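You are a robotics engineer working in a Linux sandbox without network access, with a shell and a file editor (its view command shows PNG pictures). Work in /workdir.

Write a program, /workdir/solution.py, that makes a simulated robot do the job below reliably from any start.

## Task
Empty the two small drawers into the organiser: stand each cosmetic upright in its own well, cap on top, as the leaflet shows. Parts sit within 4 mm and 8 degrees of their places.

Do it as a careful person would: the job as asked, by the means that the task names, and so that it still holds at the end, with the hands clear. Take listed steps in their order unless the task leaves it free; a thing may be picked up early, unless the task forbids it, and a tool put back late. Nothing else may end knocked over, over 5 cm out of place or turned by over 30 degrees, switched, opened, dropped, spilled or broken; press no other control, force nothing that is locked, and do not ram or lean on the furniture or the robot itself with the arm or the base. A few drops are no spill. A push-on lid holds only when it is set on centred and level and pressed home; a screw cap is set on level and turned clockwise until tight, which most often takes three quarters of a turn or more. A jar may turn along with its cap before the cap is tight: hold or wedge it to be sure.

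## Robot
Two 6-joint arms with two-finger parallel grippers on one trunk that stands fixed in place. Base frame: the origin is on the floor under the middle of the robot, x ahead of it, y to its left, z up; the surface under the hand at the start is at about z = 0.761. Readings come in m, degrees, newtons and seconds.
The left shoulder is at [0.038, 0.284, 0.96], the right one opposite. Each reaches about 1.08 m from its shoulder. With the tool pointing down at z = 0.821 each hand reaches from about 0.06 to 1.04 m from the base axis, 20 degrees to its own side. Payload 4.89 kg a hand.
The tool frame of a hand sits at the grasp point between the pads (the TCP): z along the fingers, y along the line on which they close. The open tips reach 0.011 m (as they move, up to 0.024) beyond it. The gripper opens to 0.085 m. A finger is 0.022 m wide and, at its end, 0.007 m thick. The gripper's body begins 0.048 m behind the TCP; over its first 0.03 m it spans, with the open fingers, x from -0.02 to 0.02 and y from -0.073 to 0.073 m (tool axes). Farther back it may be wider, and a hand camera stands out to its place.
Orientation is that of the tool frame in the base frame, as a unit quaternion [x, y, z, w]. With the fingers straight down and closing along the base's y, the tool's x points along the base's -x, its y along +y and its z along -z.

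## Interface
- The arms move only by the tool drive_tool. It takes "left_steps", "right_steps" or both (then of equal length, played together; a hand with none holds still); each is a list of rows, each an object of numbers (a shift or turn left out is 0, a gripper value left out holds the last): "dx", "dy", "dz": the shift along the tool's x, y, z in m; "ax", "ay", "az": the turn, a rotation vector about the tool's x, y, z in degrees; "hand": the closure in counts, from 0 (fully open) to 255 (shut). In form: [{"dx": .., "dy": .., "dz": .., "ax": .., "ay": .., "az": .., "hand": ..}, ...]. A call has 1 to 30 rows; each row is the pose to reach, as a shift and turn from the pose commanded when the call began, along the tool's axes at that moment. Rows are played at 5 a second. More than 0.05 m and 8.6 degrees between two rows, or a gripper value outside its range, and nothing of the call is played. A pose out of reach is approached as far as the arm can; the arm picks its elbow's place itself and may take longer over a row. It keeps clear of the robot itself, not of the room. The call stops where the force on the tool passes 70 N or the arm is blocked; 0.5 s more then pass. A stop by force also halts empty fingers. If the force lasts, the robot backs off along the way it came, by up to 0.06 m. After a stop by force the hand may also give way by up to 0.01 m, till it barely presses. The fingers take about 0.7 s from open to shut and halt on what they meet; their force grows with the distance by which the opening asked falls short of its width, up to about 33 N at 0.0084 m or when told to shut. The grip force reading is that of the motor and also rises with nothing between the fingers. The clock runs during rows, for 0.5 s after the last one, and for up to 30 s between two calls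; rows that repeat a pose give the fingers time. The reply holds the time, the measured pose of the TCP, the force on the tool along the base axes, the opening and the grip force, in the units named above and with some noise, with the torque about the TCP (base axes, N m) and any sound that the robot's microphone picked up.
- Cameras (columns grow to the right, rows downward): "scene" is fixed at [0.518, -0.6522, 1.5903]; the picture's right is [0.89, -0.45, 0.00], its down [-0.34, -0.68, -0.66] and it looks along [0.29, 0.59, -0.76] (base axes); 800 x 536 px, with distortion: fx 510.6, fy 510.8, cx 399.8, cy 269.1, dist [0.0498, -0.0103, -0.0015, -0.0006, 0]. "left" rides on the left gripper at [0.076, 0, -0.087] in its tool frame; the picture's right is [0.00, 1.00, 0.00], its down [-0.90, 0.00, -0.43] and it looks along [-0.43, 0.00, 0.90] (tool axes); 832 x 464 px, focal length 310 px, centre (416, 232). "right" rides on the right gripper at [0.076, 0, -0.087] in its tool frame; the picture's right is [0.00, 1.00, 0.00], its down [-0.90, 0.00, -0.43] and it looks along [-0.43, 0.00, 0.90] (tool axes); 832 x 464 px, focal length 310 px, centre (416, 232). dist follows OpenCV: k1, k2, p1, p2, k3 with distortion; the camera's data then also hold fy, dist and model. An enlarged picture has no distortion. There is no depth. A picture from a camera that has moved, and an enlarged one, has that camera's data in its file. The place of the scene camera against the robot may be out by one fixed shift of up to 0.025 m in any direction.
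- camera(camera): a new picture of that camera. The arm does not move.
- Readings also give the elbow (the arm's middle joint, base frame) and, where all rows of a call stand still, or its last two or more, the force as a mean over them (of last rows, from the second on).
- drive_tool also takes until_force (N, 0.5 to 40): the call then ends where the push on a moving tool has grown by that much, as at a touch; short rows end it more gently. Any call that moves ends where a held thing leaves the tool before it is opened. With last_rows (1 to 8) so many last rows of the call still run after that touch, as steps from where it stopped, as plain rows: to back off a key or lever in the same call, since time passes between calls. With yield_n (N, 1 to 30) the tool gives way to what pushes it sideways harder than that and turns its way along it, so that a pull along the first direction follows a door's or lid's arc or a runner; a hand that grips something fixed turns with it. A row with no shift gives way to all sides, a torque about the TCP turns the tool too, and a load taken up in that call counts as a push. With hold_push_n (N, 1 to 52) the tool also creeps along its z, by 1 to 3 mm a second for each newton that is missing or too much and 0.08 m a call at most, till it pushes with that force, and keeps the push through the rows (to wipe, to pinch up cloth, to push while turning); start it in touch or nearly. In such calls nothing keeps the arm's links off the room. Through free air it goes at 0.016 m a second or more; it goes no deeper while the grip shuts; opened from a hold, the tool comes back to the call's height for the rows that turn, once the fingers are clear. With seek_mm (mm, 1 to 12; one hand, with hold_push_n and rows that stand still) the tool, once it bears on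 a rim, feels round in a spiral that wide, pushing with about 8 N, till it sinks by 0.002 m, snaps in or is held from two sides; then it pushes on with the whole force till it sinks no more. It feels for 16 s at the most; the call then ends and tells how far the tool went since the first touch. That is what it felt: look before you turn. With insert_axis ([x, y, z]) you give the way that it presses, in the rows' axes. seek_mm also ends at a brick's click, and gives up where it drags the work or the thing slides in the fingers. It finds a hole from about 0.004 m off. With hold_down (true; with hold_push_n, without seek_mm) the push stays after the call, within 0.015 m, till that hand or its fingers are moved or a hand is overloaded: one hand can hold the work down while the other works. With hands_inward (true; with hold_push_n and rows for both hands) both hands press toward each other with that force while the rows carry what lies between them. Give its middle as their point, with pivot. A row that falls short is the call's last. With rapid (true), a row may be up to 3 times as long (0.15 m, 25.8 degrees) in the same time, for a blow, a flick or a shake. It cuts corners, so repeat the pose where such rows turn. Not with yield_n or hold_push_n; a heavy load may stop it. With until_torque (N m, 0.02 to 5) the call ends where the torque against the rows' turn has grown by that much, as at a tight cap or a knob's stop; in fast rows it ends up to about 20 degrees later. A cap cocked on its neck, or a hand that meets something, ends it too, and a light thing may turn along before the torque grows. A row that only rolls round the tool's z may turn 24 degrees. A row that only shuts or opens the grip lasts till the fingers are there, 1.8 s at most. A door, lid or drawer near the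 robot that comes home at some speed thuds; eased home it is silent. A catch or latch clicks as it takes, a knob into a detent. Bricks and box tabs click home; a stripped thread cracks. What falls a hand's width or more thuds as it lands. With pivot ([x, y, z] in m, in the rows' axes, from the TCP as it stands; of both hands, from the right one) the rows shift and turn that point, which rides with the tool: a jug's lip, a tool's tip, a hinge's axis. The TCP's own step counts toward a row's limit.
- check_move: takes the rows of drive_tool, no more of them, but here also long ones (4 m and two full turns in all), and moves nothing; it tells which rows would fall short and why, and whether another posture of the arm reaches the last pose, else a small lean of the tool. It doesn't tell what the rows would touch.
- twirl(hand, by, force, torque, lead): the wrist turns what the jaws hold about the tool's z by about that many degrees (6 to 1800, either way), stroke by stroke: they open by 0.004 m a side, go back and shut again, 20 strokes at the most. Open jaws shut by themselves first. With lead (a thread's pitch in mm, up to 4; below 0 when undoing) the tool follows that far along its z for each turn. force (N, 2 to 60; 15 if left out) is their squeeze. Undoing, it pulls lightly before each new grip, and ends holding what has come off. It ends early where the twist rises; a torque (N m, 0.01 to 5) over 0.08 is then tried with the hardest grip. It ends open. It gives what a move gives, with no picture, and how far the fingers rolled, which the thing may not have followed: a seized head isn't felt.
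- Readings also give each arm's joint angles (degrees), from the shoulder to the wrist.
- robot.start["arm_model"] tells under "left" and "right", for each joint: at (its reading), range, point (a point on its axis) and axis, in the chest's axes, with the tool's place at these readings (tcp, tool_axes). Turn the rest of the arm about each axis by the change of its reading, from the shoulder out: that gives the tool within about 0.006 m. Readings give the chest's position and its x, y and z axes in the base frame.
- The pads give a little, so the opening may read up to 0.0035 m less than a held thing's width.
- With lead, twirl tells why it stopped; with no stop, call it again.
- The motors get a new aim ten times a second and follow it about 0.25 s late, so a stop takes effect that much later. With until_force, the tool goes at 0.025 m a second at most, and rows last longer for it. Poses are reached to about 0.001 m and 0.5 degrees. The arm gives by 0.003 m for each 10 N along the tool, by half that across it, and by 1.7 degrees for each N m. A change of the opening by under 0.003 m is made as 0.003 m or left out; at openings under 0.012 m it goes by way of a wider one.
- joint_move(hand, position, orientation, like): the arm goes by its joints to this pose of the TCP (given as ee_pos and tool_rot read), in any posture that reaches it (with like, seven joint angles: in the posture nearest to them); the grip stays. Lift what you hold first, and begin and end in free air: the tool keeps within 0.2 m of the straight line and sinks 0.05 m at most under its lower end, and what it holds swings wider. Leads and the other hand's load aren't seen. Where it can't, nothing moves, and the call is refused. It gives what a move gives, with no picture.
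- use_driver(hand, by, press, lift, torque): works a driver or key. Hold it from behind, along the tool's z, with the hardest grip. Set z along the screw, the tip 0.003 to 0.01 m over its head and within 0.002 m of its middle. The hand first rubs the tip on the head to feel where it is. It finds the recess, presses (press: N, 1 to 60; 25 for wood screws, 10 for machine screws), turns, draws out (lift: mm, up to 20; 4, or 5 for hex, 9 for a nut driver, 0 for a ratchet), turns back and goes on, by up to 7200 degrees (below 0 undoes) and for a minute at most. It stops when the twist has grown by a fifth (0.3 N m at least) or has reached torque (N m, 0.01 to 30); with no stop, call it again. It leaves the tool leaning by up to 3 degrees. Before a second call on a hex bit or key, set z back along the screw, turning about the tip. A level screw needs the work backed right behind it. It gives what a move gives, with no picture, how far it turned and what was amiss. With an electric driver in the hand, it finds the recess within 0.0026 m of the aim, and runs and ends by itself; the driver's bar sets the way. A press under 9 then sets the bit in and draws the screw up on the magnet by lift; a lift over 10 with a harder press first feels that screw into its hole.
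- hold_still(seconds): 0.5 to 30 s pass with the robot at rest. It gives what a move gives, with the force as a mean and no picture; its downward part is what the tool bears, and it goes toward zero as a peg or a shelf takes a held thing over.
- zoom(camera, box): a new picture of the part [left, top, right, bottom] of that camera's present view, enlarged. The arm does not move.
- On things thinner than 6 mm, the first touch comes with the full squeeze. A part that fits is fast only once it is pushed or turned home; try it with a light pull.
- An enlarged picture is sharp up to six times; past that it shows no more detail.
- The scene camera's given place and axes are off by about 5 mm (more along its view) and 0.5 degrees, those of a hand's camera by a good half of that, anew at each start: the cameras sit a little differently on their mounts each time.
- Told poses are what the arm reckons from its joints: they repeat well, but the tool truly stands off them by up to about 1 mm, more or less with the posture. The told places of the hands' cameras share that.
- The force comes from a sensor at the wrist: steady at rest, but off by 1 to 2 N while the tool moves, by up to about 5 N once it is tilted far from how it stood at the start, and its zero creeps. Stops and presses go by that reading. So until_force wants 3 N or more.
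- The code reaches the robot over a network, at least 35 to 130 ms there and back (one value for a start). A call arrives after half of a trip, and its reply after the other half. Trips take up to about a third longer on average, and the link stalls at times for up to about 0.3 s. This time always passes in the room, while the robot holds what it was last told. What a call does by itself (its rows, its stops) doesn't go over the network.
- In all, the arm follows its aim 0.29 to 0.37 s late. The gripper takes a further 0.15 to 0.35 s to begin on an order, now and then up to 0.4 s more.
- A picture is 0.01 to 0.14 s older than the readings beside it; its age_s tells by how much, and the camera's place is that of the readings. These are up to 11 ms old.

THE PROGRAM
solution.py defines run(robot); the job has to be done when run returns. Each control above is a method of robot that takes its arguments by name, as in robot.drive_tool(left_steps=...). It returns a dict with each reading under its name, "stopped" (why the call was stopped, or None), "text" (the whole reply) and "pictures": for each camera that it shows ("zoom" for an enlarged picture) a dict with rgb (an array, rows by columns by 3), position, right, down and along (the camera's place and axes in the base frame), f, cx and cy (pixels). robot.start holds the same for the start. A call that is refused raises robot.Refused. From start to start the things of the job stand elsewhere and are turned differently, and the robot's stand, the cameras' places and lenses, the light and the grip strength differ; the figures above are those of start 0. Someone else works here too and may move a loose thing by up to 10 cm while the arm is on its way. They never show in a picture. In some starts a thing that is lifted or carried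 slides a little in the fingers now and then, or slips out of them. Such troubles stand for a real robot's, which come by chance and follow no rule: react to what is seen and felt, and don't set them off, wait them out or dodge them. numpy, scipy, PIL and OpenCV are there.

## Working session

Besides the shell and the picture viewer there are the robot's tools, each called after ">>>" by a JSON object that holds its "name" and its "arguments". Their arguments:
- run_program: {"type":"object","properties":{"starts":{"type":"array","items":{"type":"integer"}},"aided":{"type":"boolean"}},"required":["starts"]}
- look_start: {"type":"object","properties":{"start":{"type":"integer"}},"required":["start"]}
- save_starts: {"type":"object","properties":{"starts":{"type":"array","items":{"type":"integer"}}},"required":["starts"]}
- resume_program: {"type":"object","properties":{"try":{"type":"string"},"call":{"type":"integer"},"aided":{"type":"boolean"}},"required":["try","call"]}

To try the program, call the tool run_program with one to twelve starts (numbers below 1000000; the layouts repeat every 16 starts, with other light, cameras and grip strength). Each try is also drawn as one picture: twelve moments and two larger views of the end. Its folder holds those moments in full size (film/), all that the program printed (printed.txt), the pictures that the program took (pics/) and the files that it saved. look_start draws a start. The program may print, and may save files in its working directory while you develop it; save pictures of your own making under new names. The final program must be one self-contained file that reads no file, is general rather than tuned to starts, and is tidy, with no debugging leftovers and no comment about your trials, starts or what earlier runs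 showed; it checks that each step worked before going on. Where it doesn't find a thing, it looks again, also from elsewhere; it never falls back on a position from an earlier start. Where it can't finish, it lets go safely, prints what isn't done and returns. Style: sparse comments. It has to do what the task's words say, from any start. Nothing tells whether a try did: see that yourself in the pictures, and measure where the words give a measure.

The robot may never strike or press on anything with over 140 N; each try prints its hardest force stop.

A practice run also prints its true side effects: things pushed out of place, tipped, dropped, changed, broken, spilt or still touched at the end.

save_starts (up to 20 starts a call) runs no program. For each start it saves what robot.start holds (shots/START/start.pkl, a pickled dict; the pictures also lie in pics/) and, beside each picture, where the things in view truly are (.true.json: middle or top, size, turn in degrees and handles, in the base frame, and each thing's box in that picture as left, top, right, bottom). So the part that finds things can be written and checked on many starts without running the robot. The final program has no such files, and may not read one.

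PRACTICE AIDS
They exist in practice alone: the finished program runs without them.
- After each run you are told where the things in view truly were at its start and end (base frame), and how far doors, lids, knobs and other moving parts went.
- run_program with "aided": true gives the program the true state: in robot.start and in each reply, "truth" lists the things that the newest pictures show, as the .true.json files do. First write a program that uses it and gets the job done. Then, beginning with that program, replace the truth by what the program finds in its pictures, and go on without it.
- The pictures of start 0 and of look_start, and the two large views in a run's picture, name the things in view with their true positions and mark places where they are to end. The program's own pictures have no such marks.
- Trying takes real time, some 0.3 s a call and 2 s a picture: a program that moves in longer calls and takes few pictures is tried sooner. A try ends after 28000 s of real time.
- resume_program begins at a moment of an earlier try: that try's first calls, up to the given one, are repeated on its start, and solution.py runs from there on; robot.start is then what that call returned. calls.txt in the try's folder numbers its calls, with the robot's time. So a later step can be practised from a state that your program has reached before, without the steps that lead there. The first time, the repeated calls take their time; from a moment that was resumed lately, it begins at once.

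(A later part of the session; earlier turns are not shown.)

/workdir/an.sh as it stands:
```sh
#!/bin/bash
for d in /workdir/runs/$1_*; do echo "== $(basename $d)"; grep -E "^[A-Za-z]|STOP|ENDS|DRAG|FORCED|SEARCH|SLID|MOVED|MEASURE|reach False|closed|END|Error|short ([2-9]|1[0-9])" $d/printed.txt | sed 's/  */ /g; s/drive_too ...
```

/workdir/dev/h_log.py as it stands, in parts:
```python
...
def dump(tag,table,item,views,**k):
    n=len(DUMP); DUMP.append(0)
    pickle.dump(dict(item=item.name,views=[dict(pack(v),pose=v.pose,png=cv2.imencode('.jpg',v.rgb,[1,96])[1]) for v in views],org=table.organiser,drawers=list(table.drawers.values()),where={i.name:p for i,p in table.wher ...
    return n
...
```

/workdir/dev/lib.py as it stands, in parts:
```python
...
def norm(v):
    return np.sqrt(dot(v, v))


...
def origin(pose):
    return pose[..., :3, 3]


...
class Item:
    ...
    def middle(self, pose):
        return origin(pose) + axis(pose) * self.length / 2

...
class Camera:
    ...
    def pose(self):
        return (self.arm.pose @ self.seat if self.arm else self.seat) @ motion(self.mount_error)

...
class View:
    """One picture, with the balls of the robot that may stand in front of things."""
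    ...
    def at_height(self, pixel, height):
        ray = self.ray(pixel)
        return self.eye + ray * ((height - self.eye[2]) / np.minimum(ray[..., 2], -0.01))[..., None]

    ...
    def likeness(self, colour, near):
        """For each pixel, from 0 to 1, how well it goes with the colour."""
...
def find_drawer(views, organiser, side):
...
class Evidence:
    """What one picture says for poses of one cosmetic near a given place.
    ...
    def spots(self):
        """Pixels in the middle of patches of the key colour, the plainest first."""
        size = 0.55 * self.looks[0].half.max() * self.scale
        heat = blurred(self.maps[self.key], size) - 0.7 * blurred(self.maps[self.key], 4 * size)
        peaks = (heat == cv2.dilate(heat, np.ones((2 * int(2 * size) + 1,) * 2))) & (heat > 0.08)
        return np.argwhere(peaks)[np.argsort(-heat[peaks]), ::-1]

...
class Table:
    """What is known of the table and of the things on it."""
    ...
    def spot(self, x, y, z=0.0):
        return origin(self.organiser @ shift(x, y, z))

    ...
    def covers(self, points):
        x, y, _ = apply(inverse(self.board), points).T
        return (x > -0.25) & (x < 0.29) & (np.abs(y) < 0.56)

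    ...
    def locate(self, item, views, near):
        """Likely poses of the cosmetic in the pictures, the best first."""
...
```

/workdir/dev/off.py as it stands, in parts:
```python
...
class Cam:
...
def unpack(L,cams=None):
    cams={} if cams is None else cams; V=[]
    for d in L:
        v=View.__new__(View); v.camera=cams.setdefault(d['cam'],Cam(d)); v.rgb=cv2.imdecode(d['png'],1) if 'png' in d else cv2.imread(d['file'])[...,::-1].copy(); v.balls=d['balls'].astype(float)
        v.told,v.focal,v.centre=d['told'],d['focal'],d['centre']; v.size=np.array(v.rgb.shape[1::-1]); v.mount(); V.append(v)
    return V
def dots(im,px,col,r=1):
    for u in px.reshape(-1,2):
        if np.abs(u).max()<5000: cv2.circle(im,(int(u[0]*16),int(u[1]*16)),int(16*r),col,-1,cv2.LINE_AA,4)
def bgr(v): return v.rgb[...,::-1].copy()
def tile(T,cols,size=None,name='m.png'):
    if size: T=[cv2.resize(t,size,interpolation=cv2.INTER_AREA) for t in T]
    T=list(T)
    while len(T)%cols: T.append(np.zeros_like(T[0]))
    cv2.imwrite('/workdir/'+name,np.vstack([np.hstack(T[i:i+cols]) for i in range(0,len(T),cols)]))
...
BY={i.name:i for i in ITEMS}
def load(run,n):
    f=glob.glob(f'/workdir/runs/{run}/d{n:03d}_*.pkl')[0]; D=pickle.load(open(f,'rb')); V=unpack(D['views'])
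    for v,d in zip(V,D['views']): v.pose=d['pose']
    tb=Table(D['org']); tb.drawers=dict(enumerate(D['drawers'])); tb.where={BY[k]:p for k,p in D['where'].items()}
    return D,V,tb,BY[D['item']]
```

```bash
cd /workdir && ./an.sh 016 | grep -v "SEARCH [a-ce-z]"
```

```text
== 016_start0
[ 78.1] SEARCH done (([-133.04, 269.7 , 15.9 ]), ([1. , 0.03, 0. ]), 'err [ 0.78 0.77 -0.75] lean 90.0/90')
[ 78.1] FORCED SHOVE lotus cologne 28.5
[ 89.6] STOP {'until_force': 6} row 7 (right hand)
[ 90.9] STOP {'until_force': 4} row 3 (right hand)
[ 97.1] SEARCH done (([ -11.75, -197.7 , 14. ]), ([1. , 0.05, 0. ]), 'err [ 0.62 0.4 -0.65] lean 90.0/90')
[ 238.0] FORCED SHOVE vetiver cologne 28.5
[ 261.6] SEARCH done (([ -9.76, 164.84, 14. ]), ([ 1., -0., 0.]), 'err [ 1.86 0.43 -0.65] lean 90.0/90')
[ 261.6] DRAG vetiver cologne [-5.21 29.54 0. ] tilt 0.0
[ 279.2] STOP {'until_force': 6} row 23 (left hand)
[ 290.9] MOVED [-6.86 28.57 0.65] 20 vetiver cologne slr [0.67, 0.67, 0.67, 0.67, 0.49] err [ 1.14 0.83 -0.65] lean 90.0/90
[ 290.9] DRAG moved [-5.71 29.39 0. ]
[ 408.9] FORCED SHOVE musk oil roller 33.0
[ 430.3] SEARCH done (([-170.46, 269.17, 15.9 ]), ([ 1. , -0.03, 0. ]), 'err [ 0.34 -0.07 -0.75] lean 90.0/90')
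[ 494.7] FORCED SHOVE blueberry lip balm 35.50000000000001
[ 516.7] SEARCH done (([-135.51, 382.15, 14.3 ]), ([ 1. , -0.02, 0. ]), 'err [ 0.89 0.16 -1.35] lean 90.0/90')
[ 516.7] FORCED SHOVE blueberry lip balm 0.0
[ 534.2] SEARCH done (([-140.03, 383.02, 14.3 ]), ([ 1. , -0.01, 0. ]), 'err [ 0.64 -0.08 -1.35] lean 90.0/90')
[ 534.2] blueberry lip balm l c3.88 b90 h38 e7 w76 sp7 sl66,44 S ENDS
[ 573.7] MOVED [ 6.12 10.88 0.93] 38 blueberry lip balm lr [0.74, 0.73] err [ 0.17 0.46 -1.35] lean 90.0/90
[ 573.7] reach False
[ 627.8] FORCED SHOVE brick lipstick 34.5
[ 647.6] SEARCH done (([-128.53, -164.02, 14.2 ]), ([ 0.99, -0.15, 0. ]), 'err [ 0.75 1.06 -0.45] lean 90.0/90')
[ 647.6] DRAG brick lipstick [ -0. -17.01 0. ] tilt 0.0
[ 666.8] STOP {'until_force': 6} row 23 (right hand)
[ 677.2] DRAG moved [-0.47 -4.74 0. ]
[ 677.2] brick lipstick r c3.67 b90 h33 e7 w66 sp7 sl65,64 S ENDS
[ 710.2] reach False
[ 735.6] FORCED SHOVE melon lip balm 22.0
[ 761.6] SEARCH done (([-165.66, 199.37, 13.31]), ([ 1. , 0.07, -0.01]), 'err [ 0.94 1.33 -2.34] lean 90.4/90')
[ 761.6] FORCED SHOVE melon lip balm 0.0
[ 777.8] SEARCH done (([-165.07, 196.29, 14.3 ]), ([1. , 0.07, 0. ]), 'err [ 1.51 0.2 -1.35] lean 90.0/90')
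[ 813.4] END real 1127 cpu 129
== 016_start15
[ 54.4] FORCED SHOVE lotus cologne 29.0
[ 80.4] STOP {'until_force': 6} row 8 (right hand)
[ 81.6] STOP {'until_force': 4} row 3 (right hand)
[ 88.3] SEARCH done (([ -11.97, -197.21, 14. ]), ([1., 0., 0.]), 'err [-0.07 -0.29 0.6 ] lean 90.0/90')
[ 226.5] FORCED SHOVE vetiver cologne 28.5
[ 248.2] SEARCH done (([-10.4 , 166.65, 14. ]), ([ 1. , -0.06, 0. ]), 'err [-0.9 1.31 0.6 ] lean 90.0/90')
[ 248.2] DRAG vetiver cologne [-5.21 29.54 0. ] tilt 0.0
[ 264.5] STOP {'until_force': 6} row 23 (left hand)
[ 276.1] MOVED [-3.1 20.69 -0.6 ] 14 vetiver cologne slr [0.69, 0.69, 0.69, 0.52, 0.4] err [-0.4 0.97 0.6 ] lean 90.0/90
[ 276.1] DRAG moved [-3.5 21.66 0. ]
[ 394.8] FORCED SHOVE musk oil roller 32.5
[ 427.2] SEARCH done (([ 86.33, 583.46, 4.9 ]), ([-1. , 0.01, 0. ]), 'err [267.3 304.5 -10.5] lean 90.0/90')
[ 435.0] MOVED [-267.3 -304.5 10.5] 27 musk oil roller slr [0.53, 0.53, 0.53, 0.52, 0.52] err [315.19 253.5 -10.5 ] lean 90.0/90
[ 435.0] reach False
[ 435.0] musk oil roller l c2.20 b90 h33 e7 w66 sp7 sl22,34 S ENDS
[ 441.1] MOVED [-315.19 -253.5 10.5 ] 28 musk oil roller slr [0.49, 0.48, 0.48, 0.48, 0.47] err [174.6 243.69 -10.5 ] lean 90.0/90
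[ 441.1] reach False
[ 447.1] SEARCH done (([133.41, 532.5 , 4.9 ]), ([ 1. , -0.08, 0. ]), 'err [312.75 251.91 -10.5 ] lean 90.0/90')
[ 457.2] MOVED [-312.75 -251.91 10.5 ] 31 musk oil roller slr [0.49, 0.48, 0.47, 0.46, 0.44] err [313.98 224.71 -10.5 ] lean 90.0/90
[ 457.2] reach False
[ 463.1] SEARCH done (([132.41, 518.62, 4.9 ]), ([ 1. , -0.09, 0. ]), 'err [311.27 238.06 -10.5 ] lean 90.0/90')
[ 473.5] MOVED [-311.27 -238.06 10.5 ] 34 musk oil roller slr [0.5, 0.48, 0.48, 0.48, 0.48] err [337.49 234.99 -10.5 ] lean 90.0/90
[ 473.5] reach False
[ 479.5] SEARCH done (([127.31, 549.15, 4.9 ]), ([ 0.99, -0.11, 0. ]), 'err [307.24 268.74 -10.5 ] lean 90.0/90')
[ 490.8] MOVED [-307.24 -268.74 10.5 ] 38 musk oil roller slr [0.5, 0.49, 0.49, 0.47, 0.44] err [337.58 250.54 -10.5 ] lean 90.0/90
[ 490.8] reach False
[ 496.6] SEARCH done (([132.47, 518.71, 4.9 ]), ([ 1. , -0.1, 0. ]), 'err [311.32 238.16 -10.5 ] lean 90.0/90')
[ 506.9] MOVED [-311.32 -238.16 10.5 ] 41 musk oil roller slr [0.49, 0.48, 0.48, 0.47, 0.44] err [174.65 250.93 -10.5 ] lean 90.0/90
[ 506.9] reach False
[ 512.7] SEARCH done (([132.01, 544.07, 4.9 ]), ([ 0.99, -0.17, 0. ]), 'err [311.76 263.5 -10.5 ] lean 90.0/90')
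[ 524.1] MOVED [-311.76 -263.5 10.5 ] 45 musk oil roller slr [0.49, 0.48, 0.47, 0.46, 0.45] err [337.15 226.02 -10.5 ] lean 90.0/90
[ 524.1] reach False
[ 530.1] SEARCH done (([ 80.41, 592.82, 4.9 ]), ([-1. , 0.01, 0. ]), 'err [262. 314.02 -10.5 ] lean 90.0/90')
[ 539.6] MOVED [-262. -314.02 10.5 ] 48 musk oil roller slr [0.52, 0.52, 0.52, 0.51, 0.51] err [311.82 236.72 -10.5 ] lean 90.0/90
[ 539.6] reach False
[ 539.6] musk oil roller l c2.18 b90 h33 e7 w66 sp7 sl23,34 S ENDS
[ 545.5] MOVED [-311.82 -236.72 10.5 ] 49 musk oil roller slr [0.5, 0.5, 0.49, 0.48, 0.46] err [266.45 313.92 -10.5 ] lean 90.0/90
[ 545.5] reach False
[ 549.4] MOVED [-266.45 -313.92 10.5 ] 50 musk oil roller slr [0.53, 0.52, 0.52, 0.51, 0.5] err [313.54 223.86 -10.5 ] lean 90.0/90
[ 549.4] reach False
[ 549.4] musk oil roller l c2.21 b90 h33 e7 w66 sp7 sl21,34 S ENDS
[ 555.4] MOVED [-313.54 -223.86 10.5 ] 51 musk oil roller slr [0.51, 0.5, 0.49, 0.48, 0.45] err [153.14 248.1 -10.5 ] lean 90.0/90
[ 555.4] reach False
[ 559.9] MOVED [-153.14 -248.1 10.5 ] 52 musk oil roller slr [0.54, 0.53, 0.53, 0.52, 0.52] err [234.77 310.23 -10.5 ] lean 90.0/90
[ 559.9] reach False
[ 566.9] MOVED [-234.77 -310.23 10.5 ] 53 musk oil roller slr [0.51, 0.5, 0.49, 0.48, 0.47] err [316.08 232.68 -10.5 ] lean 90.0/90
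[ 566.9] reach False
[ 572.8] MOVED [-316.08 -232.68 10.5 ] 54 musk oil roller slr [0.5, 0.5, 0.5, 0.5, 0.49] err [322.9 250.46 -10.5 ] lean 90.0/90
[ 572.8] reach False
[ 572.8] musk oil roller l c2.28 b90 h33 e7 w66 sp7 sl17,34 S ENDS
[ 578.7] MOVED [-322.9 -250.46 10.5 ] 55 musk oil roller slr [0.51, 0.48, 0.47, 0.47, 0.46] err [257.46 314.05 -10.5 ] lean 90.0/90
[ 578.7] reach False
[ 582.8] MOVED [-257.46 -314.05 10.5 ] 56 musk oil roller slr [0.52, 0.52, 0.51, 0.51, 0.49] err [312.58 259.36 -10.5 ] lean 90.0/90
[ 582.8] reach False
[ 590.7] MOVED [-312.58 -259.36 10.5 ] 57 musk oil roller slr [0.48, 0.48, 0.47, 0.47, 0.46] err [246.54 296.37 -10.5 ] lean 90.0/90
[ 590.7] reach False
[ 598.4] SEARCH done (([121.02, 530.59, 4.9 ]), ([-0.08, -1. , 0. ]), 'err [300.27 250.43 -10.5 ] lean 90.0/90')
[ 598.4] musk oil roller l c2.13 b90 h33 e7 w66 sp7 sl29,34 S ENDS
[ 609.8] MOVED [-300.27 -250.43 10.5 ] 60 musk oil roller slr [0.51, 0.49, 0.49, 0.47, 0.47] err [174.37 247.3 -10.5 ] lean 90.0/90
[ 609.8] reach False
[ 614.9] MOVED [-174.37 -247.3 10.5 ] 61 musk oil roller slr [0.52, 0.5, 0.49, 0.49, 0.45] err [261.2 311.98 -10.5 ] lean 90.0/90
[ 614.9] reach False
[ 619.1] MOVED [-261.2 -311.98 10.5 ] 62 musk oil roller slr [0.53, 0.52, 0.52, 0.51, 0.5] err [313.28 256.48 -10.5 ] lean 90.0/90
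[ 619.1] reach False
[ 651.7] FORCED SHOVE blueberry lip balm 35.50000000000001
[ 664.3] STOP {'until_force': 4} row 6 (left hand)
[ 671.0] SEARCH done (([-137.97, 348.6 , 14.3 ]), ([ 1. , -0.09, 0. ]), 'err [-0.95 0.59 -0.1 ] lean 90.0/90')
[ 671.0] FORCED SHOVE blueberry lip balm 22.0
[ 683.8] STOP {'until_force': 4} row 10 (left hand)
[ 689.9] SEARCH done (([-151.74, 348.13, 14.3 ]), ([ 1. , -0.09, 0. ]), 'err [-0.65 0.64 0.9 ] lean 90.0/90')
[ 753.1] FORCED SHOVE brick lipstick 34.0
[ 773.2] SEARCH done (([-127.77, -162.5 , 14.2 ]), ([ 0.99, -0.16, 0. ]), 'err [0.36 1.58 0.8 ] lean 90.0/90')
[ 773.2] DRAG brick lipstick [ -0. -15.05 0. ] tilt 0.0
[ 791.8] STOP {'until_force': 6} row 23 (right hand)
[ 801.6] DRAG moved [-0.32 -2.69 -0. ]
[ 801.6] brick lipstick r c4.33 b90 h33 e3 w66 sp7 sl55,67 S ENDS
[ 832.3] reach False
[ 857.6] FORCED SHOVE melon lip balm 21.5
[ 870.4] STOP {'until_force': 4} row 9 (left hand)
[ 876.6] SEARCH done (([-149.39, 198.64, 14.3 ]), ([1. , 0.06, 0. ]), 'err [-0.23 0.4 0.9 ] lean 90.0/90')
[ 876.6] FORCED SHOVE melon lip balm 34.5
[ 889.5] STOP {'until_force': 4} row 10 (left hand)
[ 895.9] SEARCH done (([-148.64, 191.64, 14.3 ]), ([1. , 0.04, 0. ]), 'err [-0.78 0.36 0.9 ] lean 90.0/90')
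[ 931.5] SEARCH done (([120.94, 530.13, 4.9 ]), ([-0.08, -1. , 0. ]), 'err [300.44 250.22 -10.5 ] lean 90.0/90')
[ 931.5] musk oil roller l c2.13 b90 h33 e7 w66 sp7 sl29,34 S ENDS
[ 951.7] MOVED [-300.44 -250.22 10.5 ] 85 musk oil roller slr [0.5, 0.48, 0.48, 0.45, 0.45] err [309.43 225.91 -10.5 ] lean 90.0/90
[ 951.7] reach False
[ 957.4] SEARCH done (([ 80.4 , 592.99, 4.9 ]), ([-1. , 0.02, 0. ]), 'err [262.13 314.2 -10.5 ] lean 90.0/90')
[ 967.2] MOVED [-262.13 -314.2 10.5 ] 88 musk oil roller slr [0.52, 0.51, 0.51, 0.5, 0.5] err [312.41 215.07 -10.5 ] lean 90.0/90
[ 967.2] reach False
[ 967.2] musk oil roller l c2.20 b90 h33 e7 w66 sp7 sl22,34 S ENDS
[ 974.5] MOVED [-312.41 -215.07 10.5 ] 89 musk oil roller slr [0.53, 0.53, 0.5, 0.49, 0.48] err [257.4 314.03 -10.5 ] lean 90.0/90
[ 974.5] reach False
[ 979.0] MOVED [-257.4 -314.03 10.5 ] 90 musk oil roller slr [0.52, 0.52, 0.52, 0.51, 0.49] err [311.68 233.93 -10.5 ] lean 90.0/90
[ 979.0] reach False
[ 979.0] musk oil roller l c2.18 b90 h33 e7 w66 sp7 sl23,34 S ENDS
[ 986.1] MOVED [-311.68 -233.93 10.5 ] 91 musk oil roller slr [0.53, 0.48, 0.48, 0.47, 0.47] err [262.07 314.04 -10.5 ] lean 90.0/90
[ 986.1] reach False
[ 990.6] MOVED [-262.07 -314.04 10.5 ] 92 musk oil roller slr [0.53, 0.52, 0.52, 0.5, 0.48] err [313.5 249.72 -10.5 ] lean 90.0/90
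[ 990.6] reach False
[ 990.6] musk oil roller l c2.18 b90 h33 e7 w66 sp7 sl23,34 S ENDS
[ 998.0] MOVED [-313.5 -249.72 10.5 ] 93 musk oil roller slr [0.49, 0.48, 0.47, 0.47, 0.44] err [199.4 287.35 -10.5 ] lean 90.0/90
[ 998.0] reach False
[1004.0] SEARCH done (([ 79.44, 597.85, 4.9 ]), ([ 0.99, -0.11, 0. ]), 'err [261.39 319.07 -10.5 ] lean 90.0/90')
[1017.0] MOVED [-261.39 -319.07 10.5 ] 96 musk oil roller slr [0.49, 0.49, 0.47, 0.47, 0.46] err [309.22 225.64 -10.5 ] lean 90.0/90
[1017.0] reach False
[1023.1] SEARCH done (([136.01, 544.17, 4.9 ]), ([ 0.99, -0.13, 0. ]), 'err [316.19 263.37 -10.5 ] lean 90.0/90')
[1034.9] MOVED [-316.19 -263.37 10.5 ] 99 musk oil roller slr [0.48, 0.47, 0.46, 0.45, 0.45] err [306.78 264.86 -10.5 ] lean 90.0/90
[1034.9] reach False
[1040.8] SEARCH done (([ 79.96, 592.93, 4.9 ]), ([-1., 0., 0.]), 'err [261.9 314.01 -10.5 ] lean 90.0/90')
[1051.8] MOVED [-261.9 -314.01 10.5 ] 102 musk oil roller slr [0.54, 0.52, 0.51, 0.51, 0.45] err [312.84 259.14 -10.5 ] lean 90.0/90
[1051.8] reach False
[1051.8] musk oil roller l c2.19 b90 h33 e7 w66 sp7 sl22,34 S ENDS
[1059.9] MOVED [-312.84 -259.14 10.5 ] 103 musk oil roller slr [0.49, 0.49, 0.48, 0.47, 0.47] err [300.41 250.59 -10.5 ] lean 90.0/90
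[1059.9] reach False
[1065.8] SEARCH done (([ 85.43, 583.04, 4.9 ]), ([-1. , 0.02, 0. ]), 'err [267.17 304.32 -10.5 ] lean 90.0/90')
[1076.2] MOVED [-267.17 -304.32 10.5 ] 106 musk oil roller slr [0.52, 0.52, 0.51, 0.51, 0.49] err [313.02 258.59 -10.5 ] lean 90.0/90
[1076.2] reach False
[1076.2] musk oil roller l c2.19 b90 h33 e7 w66 sp7 sl22,34 S ENDS
[1084.2] MOVED [-313.02 -258.59 10.5 ] 107 musk oil roller slr [0.49, 0.48, 0.48, 0.47, 0.47] err [316.97 255.39 -10.5 ] lean 90.0/90
[1084.2] reach False
[1090.1] SEARCH done (([ 81.17, 583. , 4.9 ]), ([-1. , -0.01, 0. ]), 'err [262.59 304.18 -10.5 ] lean 90.0/90')
[1100.9] MOVED [-262.59 -304.18 10.5 ] 110 musk oil roller slr [0.53, 0.53, 0.52, 0.52, 0.5] err [313.4 256.65 -10.5 ] lean 90.0/90
[1100.9] reach False
[1100.9] musk oil roller l c2.19 b90 h33 e7 w66 sp7 sl22,34 S ENDS
[1109.0] MOVED [-313.4 -256.65 10.5 ] 111 musk oil roller slr [0.48, 0.48, 0.47, 0.47, 0.46] err [174.89 243.71 -10.5 ] lean 90.0/90
[1109.0] reach False
[1115.0] SEARCH done (([ 84.44, 593.07, 4.9 ]), ([-1. , 0.01, 0. ]), 'err [266.26 314.12 -10.5 ] lean 90.0/90')
[1125.7] MOVED [-266.26 -314.12 10.5 ] 114 musk oil roller slr [0.53, 0.52, 0.52, 0.52, 0.51] err [313.52 258.34 -10.5 ] lean 90.0/90
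[1125.7] reach False
[1125.7] musk oil roller l c2.19 b90 h33 e7 w66 sp7 sl22,34 S ENDS
[1133.8] MOVED [-313.52 -258.34 10.5 ] 115 musk oil roller slr [0.48, 0.48, 0.47, 0.47, 0.46] err [235.53 290.62 -10.5 ] lean 90.0/90
[1133.8] reach False
[1139.7] SEARCH done (([134.17, 497.17, 4.9 ]), ([-0.21, -0.98, 0. ]), 'err [312.59 216.52 -10.5 ] lean 90.0/90')
[1139.7] musk oil roller l c2.20 b90 h33 e7 w66 sp7 sl22,34 S ENDS
[1154.6] MOVED [-312.59 -216.52 10.5 ] 119 musk oil roller slr [0.53, 0.5, 0.5, 0.49, 0.45] err [262.17 314.18 -10.5 ] lean 90.0/90
[1154.6] reach False
[1159.4] MOVED [-262.17 -314.18 10.5 ] 120 musk oil roller slr [0.53, 0.52, 0.51, 0.51, 0.51] err [312.93 257.81 -10.5 ] lean 90.0/90
[1159.4] reach False
[1159.4] musk oil roller l c2.18 b90 h33 e7 w66 sp7 sl22,34 S ENDS
[1167.6] MOVED [-312.93 -257.81 10.5 ] 121 musk oil roller slr [0.49, 0.49, 0.49, 0.48, 0.48] err [179.98 247.92 -10.5 ] lean 90.0/90
[1167.6] reach False
[1173.6] SEARCH done (([ 75.64, 592.33, 4.9 ]), ([-1. , -0.01, 0. ]), 'err [257.65 314.01 -10.5 ] lean 90.0/90')
[1193.5] MOVED [-257.65 -314.01 10.5 ] 125 musk oil roller slr [0.54, 0.53, 0.52, 0.52, 0.51] err [313.02 258.27 -10.5 ] lean 90.0/90
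[1193.5] reach False
[1193.5] musk oil roller l c2.19 b90 h33 e7 w66 sp7 sl22,34 S ENDS
[1201.3] MOVED [-313.02 -258.27 10.5 ] 126 musk oil roller slr [0.5, 0.48, 0.47, 0.46, 0.46] err [180.53 247. -10.5 ] lean 90.0/90
[1201.3] reach False
[1207.3] SEARCH done (([ 75.27, 592.48, 4.9 ]), ([-1. , -0.01, 0. ]), 'err [257.58 314.05 -10.5 ] lean 90.0/90')
[1218.9] MOVED [-257.58 -314.05 10.5 ] 130 musk oil roller slr [0.53, 0.53, 0.52, 0.52, 0.51] err [312.94 257.93 -10.5 ] lean 90.0/90
[1218.9] reach False
[1218.9] musk oil roller l c2.19 b90 h33 e7 w66 sp7 sl22,34 S ENDS
[1227.0] MOVED [-312.94 -257.93 10.5 ] 131 musk oil roller slr [0.49, 0.48, 0.48, 0.48, 0.44] err [176.92 249.19 -10.5 ] lean 90.0/90
[1227.0] reach False
[1243.0] SEARCH done (([ 80.49, 592.86, 4.9 ]), ([-1., 0., 0.]), 'err [262.44 314.31 -10.5 ] lean 90.0/90')
[1251.8] MOVED [-262.44 -314.31 10.5 ] 136 musk oil roller slr [0.52, 0.52, 0.51, 0.51, 0.51] err [313.6 239.24 -10.5 ] lean 90.0/90
[1251.8] reach False
[1251.8] musk oil roller l c2.19 b90 h33 e7 w66 sp7 sl22,34 S ENDS
[1260.0] MOVED [-313.6 -239.24 10.5 ] 137 musk oil roller slr [0.52, 0.5, 0.49, 0.49, 0.48] err [261.98 314.04 -10.5 ] lean 90.0/90
[1260.0] reach False
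[1264.5] MOVED [-261.98 -314.04 10.5 ] 138 musk oil roller slr [0.53, 0.53, 0.52, 0.52, 0.51] err [312.87 258.78 -10.5 ] lean 90.0/90
[1264.5] reach False
[1264.5] musk oil roller l c2.19 b90 h33 e7 w66 sp7 sl22,34 S ENDS
[1272.2] MOVED [-312.87 -258.78 10.5 ] 139 musk oil roller slr [0.49, 0.49, 0.47, 0.47, 0.46] err [283.91 191.21 -10.5 ] lean 90.0/90
[1272.2] reach False
[1278.1] SEARCH done (([ 85.11, 582.83, 4.9 ]), ([-1., 0., 0.]), 'err [266.99 304.08 -10.5 ] lean 90.0/90')
[1287.9] MOVED [-266.99 -304.08 10.5 ] 142 musk oil roller slr [0.53, 0.53, 0.52, 0.52, 0.51] err [312.87 257.38 -10.5 ] lean 90.0/90
[1287.9] reach False
[1287.9] musk oil roller l c2.19 b90 h33 e7 w66 sp7 sl22,34 S ENDS
[1295.6] MOVED [-312.87 -257.38 10.5 ] 143 musk oil roller slr [0.49, 0.48, 0.48, 0.48, 0.46] err [248.24 313.34 -10.5 ] lean 90.0/90
[1295.6] reach False
[1301.5] SEARCH done (([120.78, 530.59, 4.9 ]), ([-0.08, -1. , 0. ]), 'err [300.37 250.39 -10.5 ] lean 90.0/90')
[1301.5] musk oil roller l c2.13 b90 h33 e7 w66 sp7 sl29,34 S ENDS
[1314.9] MOVED [-300.37 -250.39 10.5 ] 146 musk oil roller slr [0.5, 0.49, 0.46, 0.46, 0.46] err [312.57 234.41 -10.5 ] lean 90.0/90
[1314.9] reach False
[1314.9] musk oil roller l c2.19 b90 h33 e7 w66 sp7 sl23,34 S ENDS
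[1322.7] MOVED [-312.57 -234.41 10.5 ] 147 musk oil roller slr [0.5, 0.5, 0.5, 0.48, 0.48] err [247.84 318.65 -10.5 ] lean 90.0/90
[1322.7] reach False
[1327.3] MOVED [-247.84 -318.65 10.5 ] 148 musk oil roller slr [0.53, 0.53, 0.52, 0.52, 0.51] err [306.49 235.05 -10.5 ] lean 90.0/90
[1327.3] reach False
[1327.3] musk oil roller l c2.15 b90 h33 e7 w66 sp7 sl25,34 S ENDS
[1335.0] MOVED [-306.49 -235.05 10.5 ] 149 musk oil roller slr [0.53, 0.49, 0.48, 0.48, 0.47] err [262.13 314.09 -10.5 ] lean 90.0/90
[1335.0] reach False
[1339.6] MOVED [-262.13 -314.09 10.5 ] 150 musk oil roller slr [0.53, 0.52, 0.51, 0.5, 0.5] err [313.39 255.97 -10.5 ] lean 90.0/90
[1339.6] reach False
[1339.6] musk oil roller l c2.20 b90 h33 e7 w66 sp7 sl22,34 S ENDS
[1348.0] MOVED [-313.39 -255.97 10.5 ] 151 musk oil roller slr [0.5, 0.49, 0.49, 0.48, 0.47] err [315.93 263.01 -10.5 ] lean 90.0/90
[1348.0] reach False
[1354.1] SEARCH done (([133.02, 527.88, 4.9 ]), ([ 1. , -0.07, 0. ]), 'err [312.43 247.26 -10.5 ] lean 90.0/90')
[1366.5] MOVED [-312.43 -247.26 10.5 ] 154 musk oil roller slr [0.49, 0.47, 0.47, 0.47, 0.46] err [337.86 266.91 -10.5 ] lean 90.0/90
[1366.5] reach False
[1372.6] SEARCH done (([ 85.68, 583.06, 4.9 ]), ([-1. , 0.02, 0. ]), 'err [267.36 304.27 -10.5 ] lean 90.0/90')
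[1383.9] MOVED [-267.36 -304.27 10.5 ] 158 musk oil roller slr [0.53, 0.53, 0.52, 0.51, 0.51] err [312.97 257.39 -10.5 ] lean 90.0/90
[1383.9] reach False
[1383.9] musk oil roller l c2.19 b90 h33 e7 w66 sp7 sl22,34 S ENDS
[1391.6] MOVED [-312.97 -257.39 10.5 ] 159 musk oil roller slr [0.49, 0.48, 0.47, 0.47, 0.46] err [179.37 244.61 -10.5 ] lean 90.0/90
[1391.6] reach False
[1397.4] SEARCH done (([ 75.43, 592.46, 4.9 ]), ([-1. , -0.01, 0. ]), 'err [257.44 314.05 -10.5 ] lean 90.0/90')
[1407.2] MOVED [-257.44 -314.05 10.5 ] 162 musk oil roller slr [0.53, 0.53, 0.52, 0.51, 0.51] err [312.47 259.3 -10.5 ] lean 90.0/90
[1407.2] reach False
Not done: the musk oil roller is not in its well.
[1413.0] END real 2182 cpu 464
```

```bash
cd /workdir
sed -i 's/ | cut -c1-${2:-135}; done/ | cut -c1-${2:-135} | head -${3:-45}; done/' an.sh
grep -n -i "musk" runs/016_start0/printed.txt | head -8 | cut -c1-170; grep -n -i "musk" runs/016_start15/printed.txt | head -12 | cut -c1-170
echo; grep -h "locate.*musk" runs/01[235]_*/printed.txt | sed 's/.*roller//' | cut -c1-40 | tr '\n' ';'
cat > dev/t21.py <<'E'
from off import *
def views_at(run,t0,t1,n):
    D,V,tb,it=load(run,n); cams={}
    for f in sorted(glob.glob(f'runs/{run}/d0[0-2]*.pkl')):
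        for d in pickle.load(open(f,'rb'))['views']: cams.setdefault(d['cam'],Cam(d))
    L=[l.split() for l in open(f'runs/{run}/calls.txt') if 'zoom' in l]; Z=sorted(glob.glob(f'runs/{run}/pics/*_zoom.png'),key=lambda f:int(f.split('/')[-1].split('_')[0])); out=[]
    for l,f in zip(L,Z):
        if t0<=float(l[1])<=t1:
            j=json.load(open(f[:-3]+'json')); j['rgb']=cv2.imread(f)[...,::-1].copy()
            name='scene' if j['position'][2]>1.4 else 'left' if j['position'][1]>tb.organiser[1,3] else 'right'
            out.append(View(cams[name],j,np.array([[0,0,3.,.01]]))); out[-1].t=float(l[1])
    return out,tb
if __name__=='__main__':
    it=BY['musk oil roller']; T=[]
    for run,a,b,n in (('016_start15',415,427.1,27),):
        V,tb=views_at(run,a,b,n); print([(v.t,v.camera.name) for v in V])
        for v in V[3:9]:
            T+=[bgr(v),cv2.cvtColor(np.uint8(255*v.likeness('ribbed',tb.spot(-.05,.27))),cv2.COLOR_GRAY2BGR)]
    tile(T,4,(416,232))
E
python3 dev/t21.py
```

```text
4:[  54.0]   locate 2 musk oil roller  [] 
5:[  54.0]   locate 3 musk oil roller l [0.45, 0.43, 0.4, 0.39, 0.37] err [262.03 290.92 -11.75] lean 90.0/90
12:[  54.0]   musk oil roller MISSING
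18:[  54.0] SEARCH musk oil roller 
20:[  78.1]   WELL FAILED 4 musk o lr 0.30 0.32
21:[  78.1]   locate 5 musk oil roller slr [0.65, 0.64, 0.63, 0.51, 0.51] err [ 0.78  0.77 -0.75] lean 90.0/90
22:[  78.1]   musk oil roller err [ 0.78  0.77 -0.75] lean 90.0/90
116:[ 408.9] FORCED SHOVE musk oil roller 33.0
10:[  54.4]   musk oil roller err [-0.39 -0.18  0.5 ] lean 90.0/90
106:[ 394.8] FORCED SHOVE musk oil roller 32.5
107:[ 416.8] SEARCH musk oil roller [-165.05  270.03   15.9 ]
109:[ 417.9]   WELL FAILED 24 musk o slr 0.29 0.36
110:[ 417.9]   locate 25 musk oil roller lr [0.48, 0.31, 0.3, 0.27, 0.27] err [   4.28 -446.75   22.6 ] lean 180.0/90
111:[ 417.9]   musk oil roller MISSING
112:[ 427.2]   locate 26 musk oil roller slr [0.52, 0.5, 0.49, 0.49, 0.47] err [267.3 304.5 -10.5] lean 90.0/90
113:[ 427.2]   musk oil roller err [267.3 304.5 -10.5] lean 90.0/90
115:[ 427.2] musk oil roller l c1.05 b45f h38 e1 w22 sp12 sl47,16 W 
116:[ 435.0]   MOVED [-267.3 -304.5   10.5] 27 musk oil roller slr [0.53, 0.53, 0.53, 0.52, 0.52] err [315.19 253.5  -10.5 ] lean 90.0/90
118:[ 435.0] musk oil roller l c2.20 b90 h33 e7 w66 sp7 sl22,34 S ENDS
119:[ 441.1]   MOVED [-315.19 -253.5    10.5 ] 28 musk oil roller slr [0.49, 0.48, 0.48, 0.48, 0.47] err [174.6  243.69 -10.5 ] lean 90.0/90

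 sl [0.7, 0.7, 0.7, 0.51, 0.49] err [ 0.; slr [0.64, 0.64, 0.64, 0.5, 0.47] err [; l [0.68, 0.67, 0.61, 0.52, 0.49] err [-; slr [0.66, 0.66, 0.65, 0.65, 0.51] err ; slr [0.7, 0.7, 0.7, 0.52, 0.5] err [ 0.; sl [0.73, 0.73, 0.73, 0.73, 0.55] err [; slr [0.71, 0.71, 0.71, 0.52, 0.46] err ; sl [0.7, 0.7, 0.69, 0.52, 0.52] err [-1; lr [0.67, 0.67, 0.52, 0.42, 0.35] err [; sl [0.69, 0.69, 0.69, 0.53, 0.44] err [; slr [0.68, 0.68, 0.68, 0.52, 0.5] err [; lr [0.68, 0.68, 0.68, 0.53, 0.52] err [; l [0.72, 0.64, 0.59, 0.53, 0.51] err [-; slr [0.68, 0.68, 0.68, 0.52, 0.5] err [; sl [0.69, 0.66, 0.58, 0.54, 0.49] err [; lr [0.62, 0.61, 0.52, 0.52, 0.44] err [; slr [0.69, 0.69, 0.58, 0.57, 0.57] err ; sl [0.69, 0.69, 0.66, 0.56, 0.51] err [; lr [0.65, 0.65, 0.65, 0.64, 0.48] err [; lr [0.66, 0.66, 0.56, 0.56, 0.55] err [; slr [0.66, 0.66, 0.66, 0.64, 0.49] err ; slr [0.7, 0.7, 0.7, 0.7, 0.53] err [ 0.; l [0.71, 0.62, 0.56, 0.55, 0.55] err [-; slr [0.72, 0.71, 0.7, 0.69, 0.57] err [; l [0.72, 0.59, 0.55, 0.55, 0.52] err [ ; lr [0.71, 0.71, 0.57, 0.49, 0.44] err [; l [0.71, 0.71, 0.61, 0.54, 0.5] err [-0; slr [0.7, 0.7, 0.7, 0.54, 0.54] err [-0; sl [0.7, 0.68, 0.56, 0.55, 0.54] err [-; lr [0.67, 0.66, 0.49, 0.46, 0.43] err [; lr [0.67, 0.65, 0.65, 0.47, 0.46] err [; sl [0.7, 0.69, 0.69, 0.57, 0.52] err [-; lr [0.69, 0.69, 0.54, 0.49, 0.35] err [; lr [0.69, 0.69, 0.69, 0.5, 0.5] err [-0;[(417.9, 'scene'), (418.0, 'left'), (418.1, 'right'), (419.7, 'scene'), (419.8, 'left'), (419.9, 'right'), (420.4, 'scene'), (420.5, 'left'), (420.6, 'right'), (422.9, 'left'), (423.0, 'right')]
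```

View /workdir/m.png

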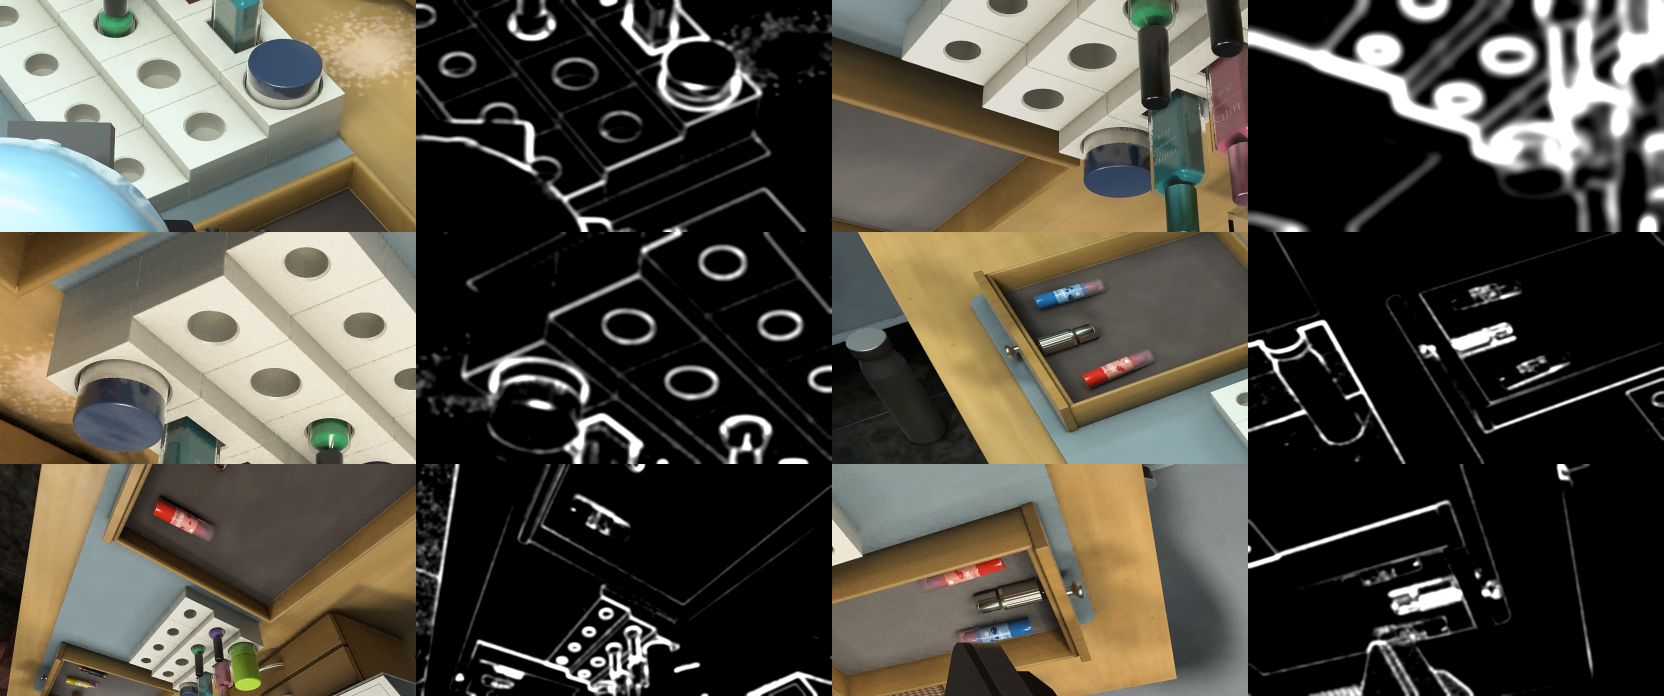

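```bash
cd /workdir && cat > dev/t22.py <<'E'
# musk bench: groups of wide views, truth position; prints true/false scores
from off import *
from t21 import views_at
import os
def cases():
    if os.path.exists('/tmp/musk.pkl'): return pickle.load(open('/tmp/musk.pkl','rb'))
    C=[]; it=BY['musk oil roller']
    for f in sorted(glob.glob('runs/00[67]_*/survey.pkl')):
        D=pickle.load(open(f,'rb')); tb=Table(D['org']); tr=D['truth']
        for s,k in ((1,'left'),(-1,'right')): tb.drawers[k]=find_drawer(unpack(D[k])[:2],D['org'],s)[0]
        C.append((f[9:-11],unpack(D['left']),tb,origin(tb.drawers['left']),np.array(tr[it.name]['centre']),{}))
    for run,n,groups in (('016_start15',27,((420.3,420.7,-.165),(422,427.15,-.02))),('016_start0',5,((30,42,-.07),))):
        for a,b,x in groups:
            V,tb=views_at(run,a,b,n); print(run,[(v.t,v.camera.name) for v in V]); w={i.name:p for i,p in tb.where.items() if i is not it}; tb.where={}
            C.append((run,V,tb,tb.spot(x,.27),np.array(load(run,n)[0]['truth']['centre']),w if run[-1]=='5' else {}))
    for n in (25,26,27,31,52,60):
        D,V,tb,_=load('016_start15',n); w={i.name:p for i,p in tb.where.items() if i is not it}; tb.where={}
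        C.append((f'false{n}',V,tb,D['near'],np.array(D['truth']['centre']),w))
    pickle.dump(C,open('/tmp/musk.pkl','wb')); return C
if __name__=='__main__':
    it=BY['musk oil roller']
    for name,V,tb,near,c,w in cases():
        tb.where={BY[k]:p for k,p in w.items()}; s=''
        for rep in range(2):
            F=tb.locate(it,V,near); s+=' | '+' '.join(f"{f.merit:.2f}{'T' if norm(it.middle(f.pose)-c)<.005 and f.pose[0,2]>.9 else 't' if norm(it.middle(f.pose)-c)<.04 else 'F'}" for f in F)
        print(name,len(V),s,flush=True)
E
grep -E " (3[0-9]|4[0-9]|42[0-9])\.[0-9] s zoom" runs/016_start0/calls.txt | head -12 | tr '\n' ';'; grep -E " (42[0-9]|43[0-3])\.[0-9] s" runs/016_start15/calls.txt | tr '\n' ';'; python3 dev/t22.py
```

```text
21 32.5 s zoom;23 35.1 s zoom;25 38.4 s zoom;27 41.4 s zoom;29 43.6 s zoom;31 46.1 s zoom;32 46.4 s zoom;34 49.4 s zoom;239 420.4 s zoom;240 420.5 s zoom;241 420.6 s zoom;242 422.9 s zoom;243 423.0 s zoom;244 427.2 s drive_tool;245 427.3 s zoom;246 427.4 s zoom;247 428.7 s zoom;248 428.8 s zoom;249 428.9 s zoom;016_start15 [(420.4, 'scene'), (420.5, 'left'), (420.6, 'right')]
016_start15 [(422.9, 'left'), (423.0, 'right')]
016_start0 [(32.5, 'right'), (35.1, 'right'), (38.4, 'scene'), (41.4, 'left')]
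start2 3  | 0.45T 0.38F 0.38F 0.36F 0.35F | 0.45T 0.41F 0.40F 0.37F 0.33F
start6 3  | 0.56T 0.56T 0.44t 0.40F 0.38F | 0.56T 0.56T 0.55T 0.44t 0.44t
start17 3  | 0.49T 0.49T 0.40t 0.36F 0.36F | 0.49T 0.39t 0.38F 0.37F 0.36F
start19 3  | 0.47T 0.46T 0.37t 0.37F 0.37t | 0.47T 0.46T 0.46T 0.37t 0.37t
start20 3  | 0.49T 0.39t 0.37F 0.35F 0.33F | 0.49T 0.48T 0.39t 0.35F 0.35F
start21 3  | 0.46T 0.46T 0.35F 0.32F 0.31F | 0.46T 0.34F 0.32F 0.31F 0.28F
start23 3  | 0.50T 0.50T 0.40t 0.40t 0.36F | 0.50T 0.50T 0.49T 0.40t 0.36F
start24 3  | 0.43T 0.43T 0.43T 0.38t 0.37t | 0.43T 0.43T 0.42T 0.38t 0.37t
start25 3  | 0.45T 0.45T 0.44T 0.44T 0.35t | 0.45T 0.45T 0.44T 0.36t 0.35t
start26 3  | 0.46T 0.46T 0.46T 0.45T 0.37t | 0.46T 0.46T 0.45T 0.37t 0.34t
start27 3  | 0.48T 0.37F 0.36F 0.36F 0.35F | 0.48T 0.48T 0.36F 0.36F 0.36F
start28 3  | 0.56T 0.54T 0.45t 0.45t 0.35t | 0.56T 0.55T 0.54T 0.45t 0.42t
start30 3  | 0.55T 0.55T 0.55T 0.44t 0.41F | 0.55T 0.55T 0.44t 0.44t 0.41F
start31 3  | 0.56T 0.56T 0.44F 0.42F 0.42F | 0.56T 0.56T 0.45F 0.45F 0.42F
016_start15 3  | 0.63T 0.48t 0.41F 0.39F 0.32F | 0.63T 0.61T 0.49t 0.46F 0.39F
016_start15 2  | 0.49F 0.43F 0.34F 0.33F 0.31F | 0.40F 0.40F 0.40F 0.37F
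016_start0 4  | 0.40F 0.38F 0.38F 0.35F 0.34F | 0.43F 0.38F 0.37F 0.36F 0.29F
false25 2  | 0.44F 0.34F 0.31F 0.30F 0.23F | 0.34F 0.25F 0.25F 0.20F 0.19F
false26 3  | 0.51F 0.50F 0.50F 0.49F 0.48F | 0.52F 0.51F 0.51F 0.50F 0.50F
false27 3  | 0.53F 0.53F 0.52F 0.52F 0.51F | 0.54F 0.54F 0.53F 0.53F 0.51F
false31 3  | 0.50F 0.49F 0.49F 0.49F 0.48F | 0.49F 0.49F 0.47F 0.47F 0.46F
false52 3  | 0.55F 0.54F 0.54F 0.53F 0.52F | 0.55F 0.55F 0.54F 0.54F 0.53F
false60 3  | 0.51F 0.50F 0.50F 0.49F 0.49F | 0.51F 0.51F 0.50F 0.50F 0.49F
```

```bash
cd /workdir && sed -i "s/(422,427.15,-.02)/(427.2,427.5,-.02)/; s/((30,42,-.07),)/((43,46.5,-.07),)/" dev/t22.py && rm /tmp/musk.pkl && sed -i "s/for name,V,tb,near,c,w in cases():/for name,V,tb,near,c,w in [c for c in cases() if len(sys.argv)<2 or sys.argv[1] in c[0]]:/" dev/t22.py && python3 dev/t22.py 016 && cat > dev/t23.py <<'E'
from t22 import *
it=BY['musk oil roller']; T=[]
for name,V,tb,near,c,w in [c for c in cases() if c[0] in('016_start0','false52')]:
    for v in V:
        e=Evidence(v,it,near,[],'loose'); im=cv2.cvtColor(np.uint8(255*e.maps['ribbed']),cv2.COLOR_GRAY2BGR); px=e.spots(); px=px[tb.covers(v.at_height(px,tb.board[2,3]+.02))][:6]; dots(im,px,(0,0,255),5)
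        T+=[bgr(v),im]
tile(T,4,(416,232))
E
python3 dev/t23.py
```

```text
016_start15 [(420.4, 'scene'), (420.5, 'left'), (420.6, 'right')]
016_start15 [(427.3, 'left'), (427.4, 'scene')]
016_start0 [(43.6, 'left'), (46.1, 'left'), (46.4, 'scene')]
016_start15 3  | 0.63T 0.48t 0.43F 0.39F 0.36F | 0.63T 0.45F 0.40F 0.37F 0.37F
016_start15 2  | 0.57T 0.41F 0.41F 0.40F 0.40F | 0.41F 0.41F 0.40F 0.40F 0.40F
016_start0 3  | 0.38F 0.35F 0.34F 0.33F 0.33F | 0.37F 0.36F 0.33F 0.33F 0.33F
```

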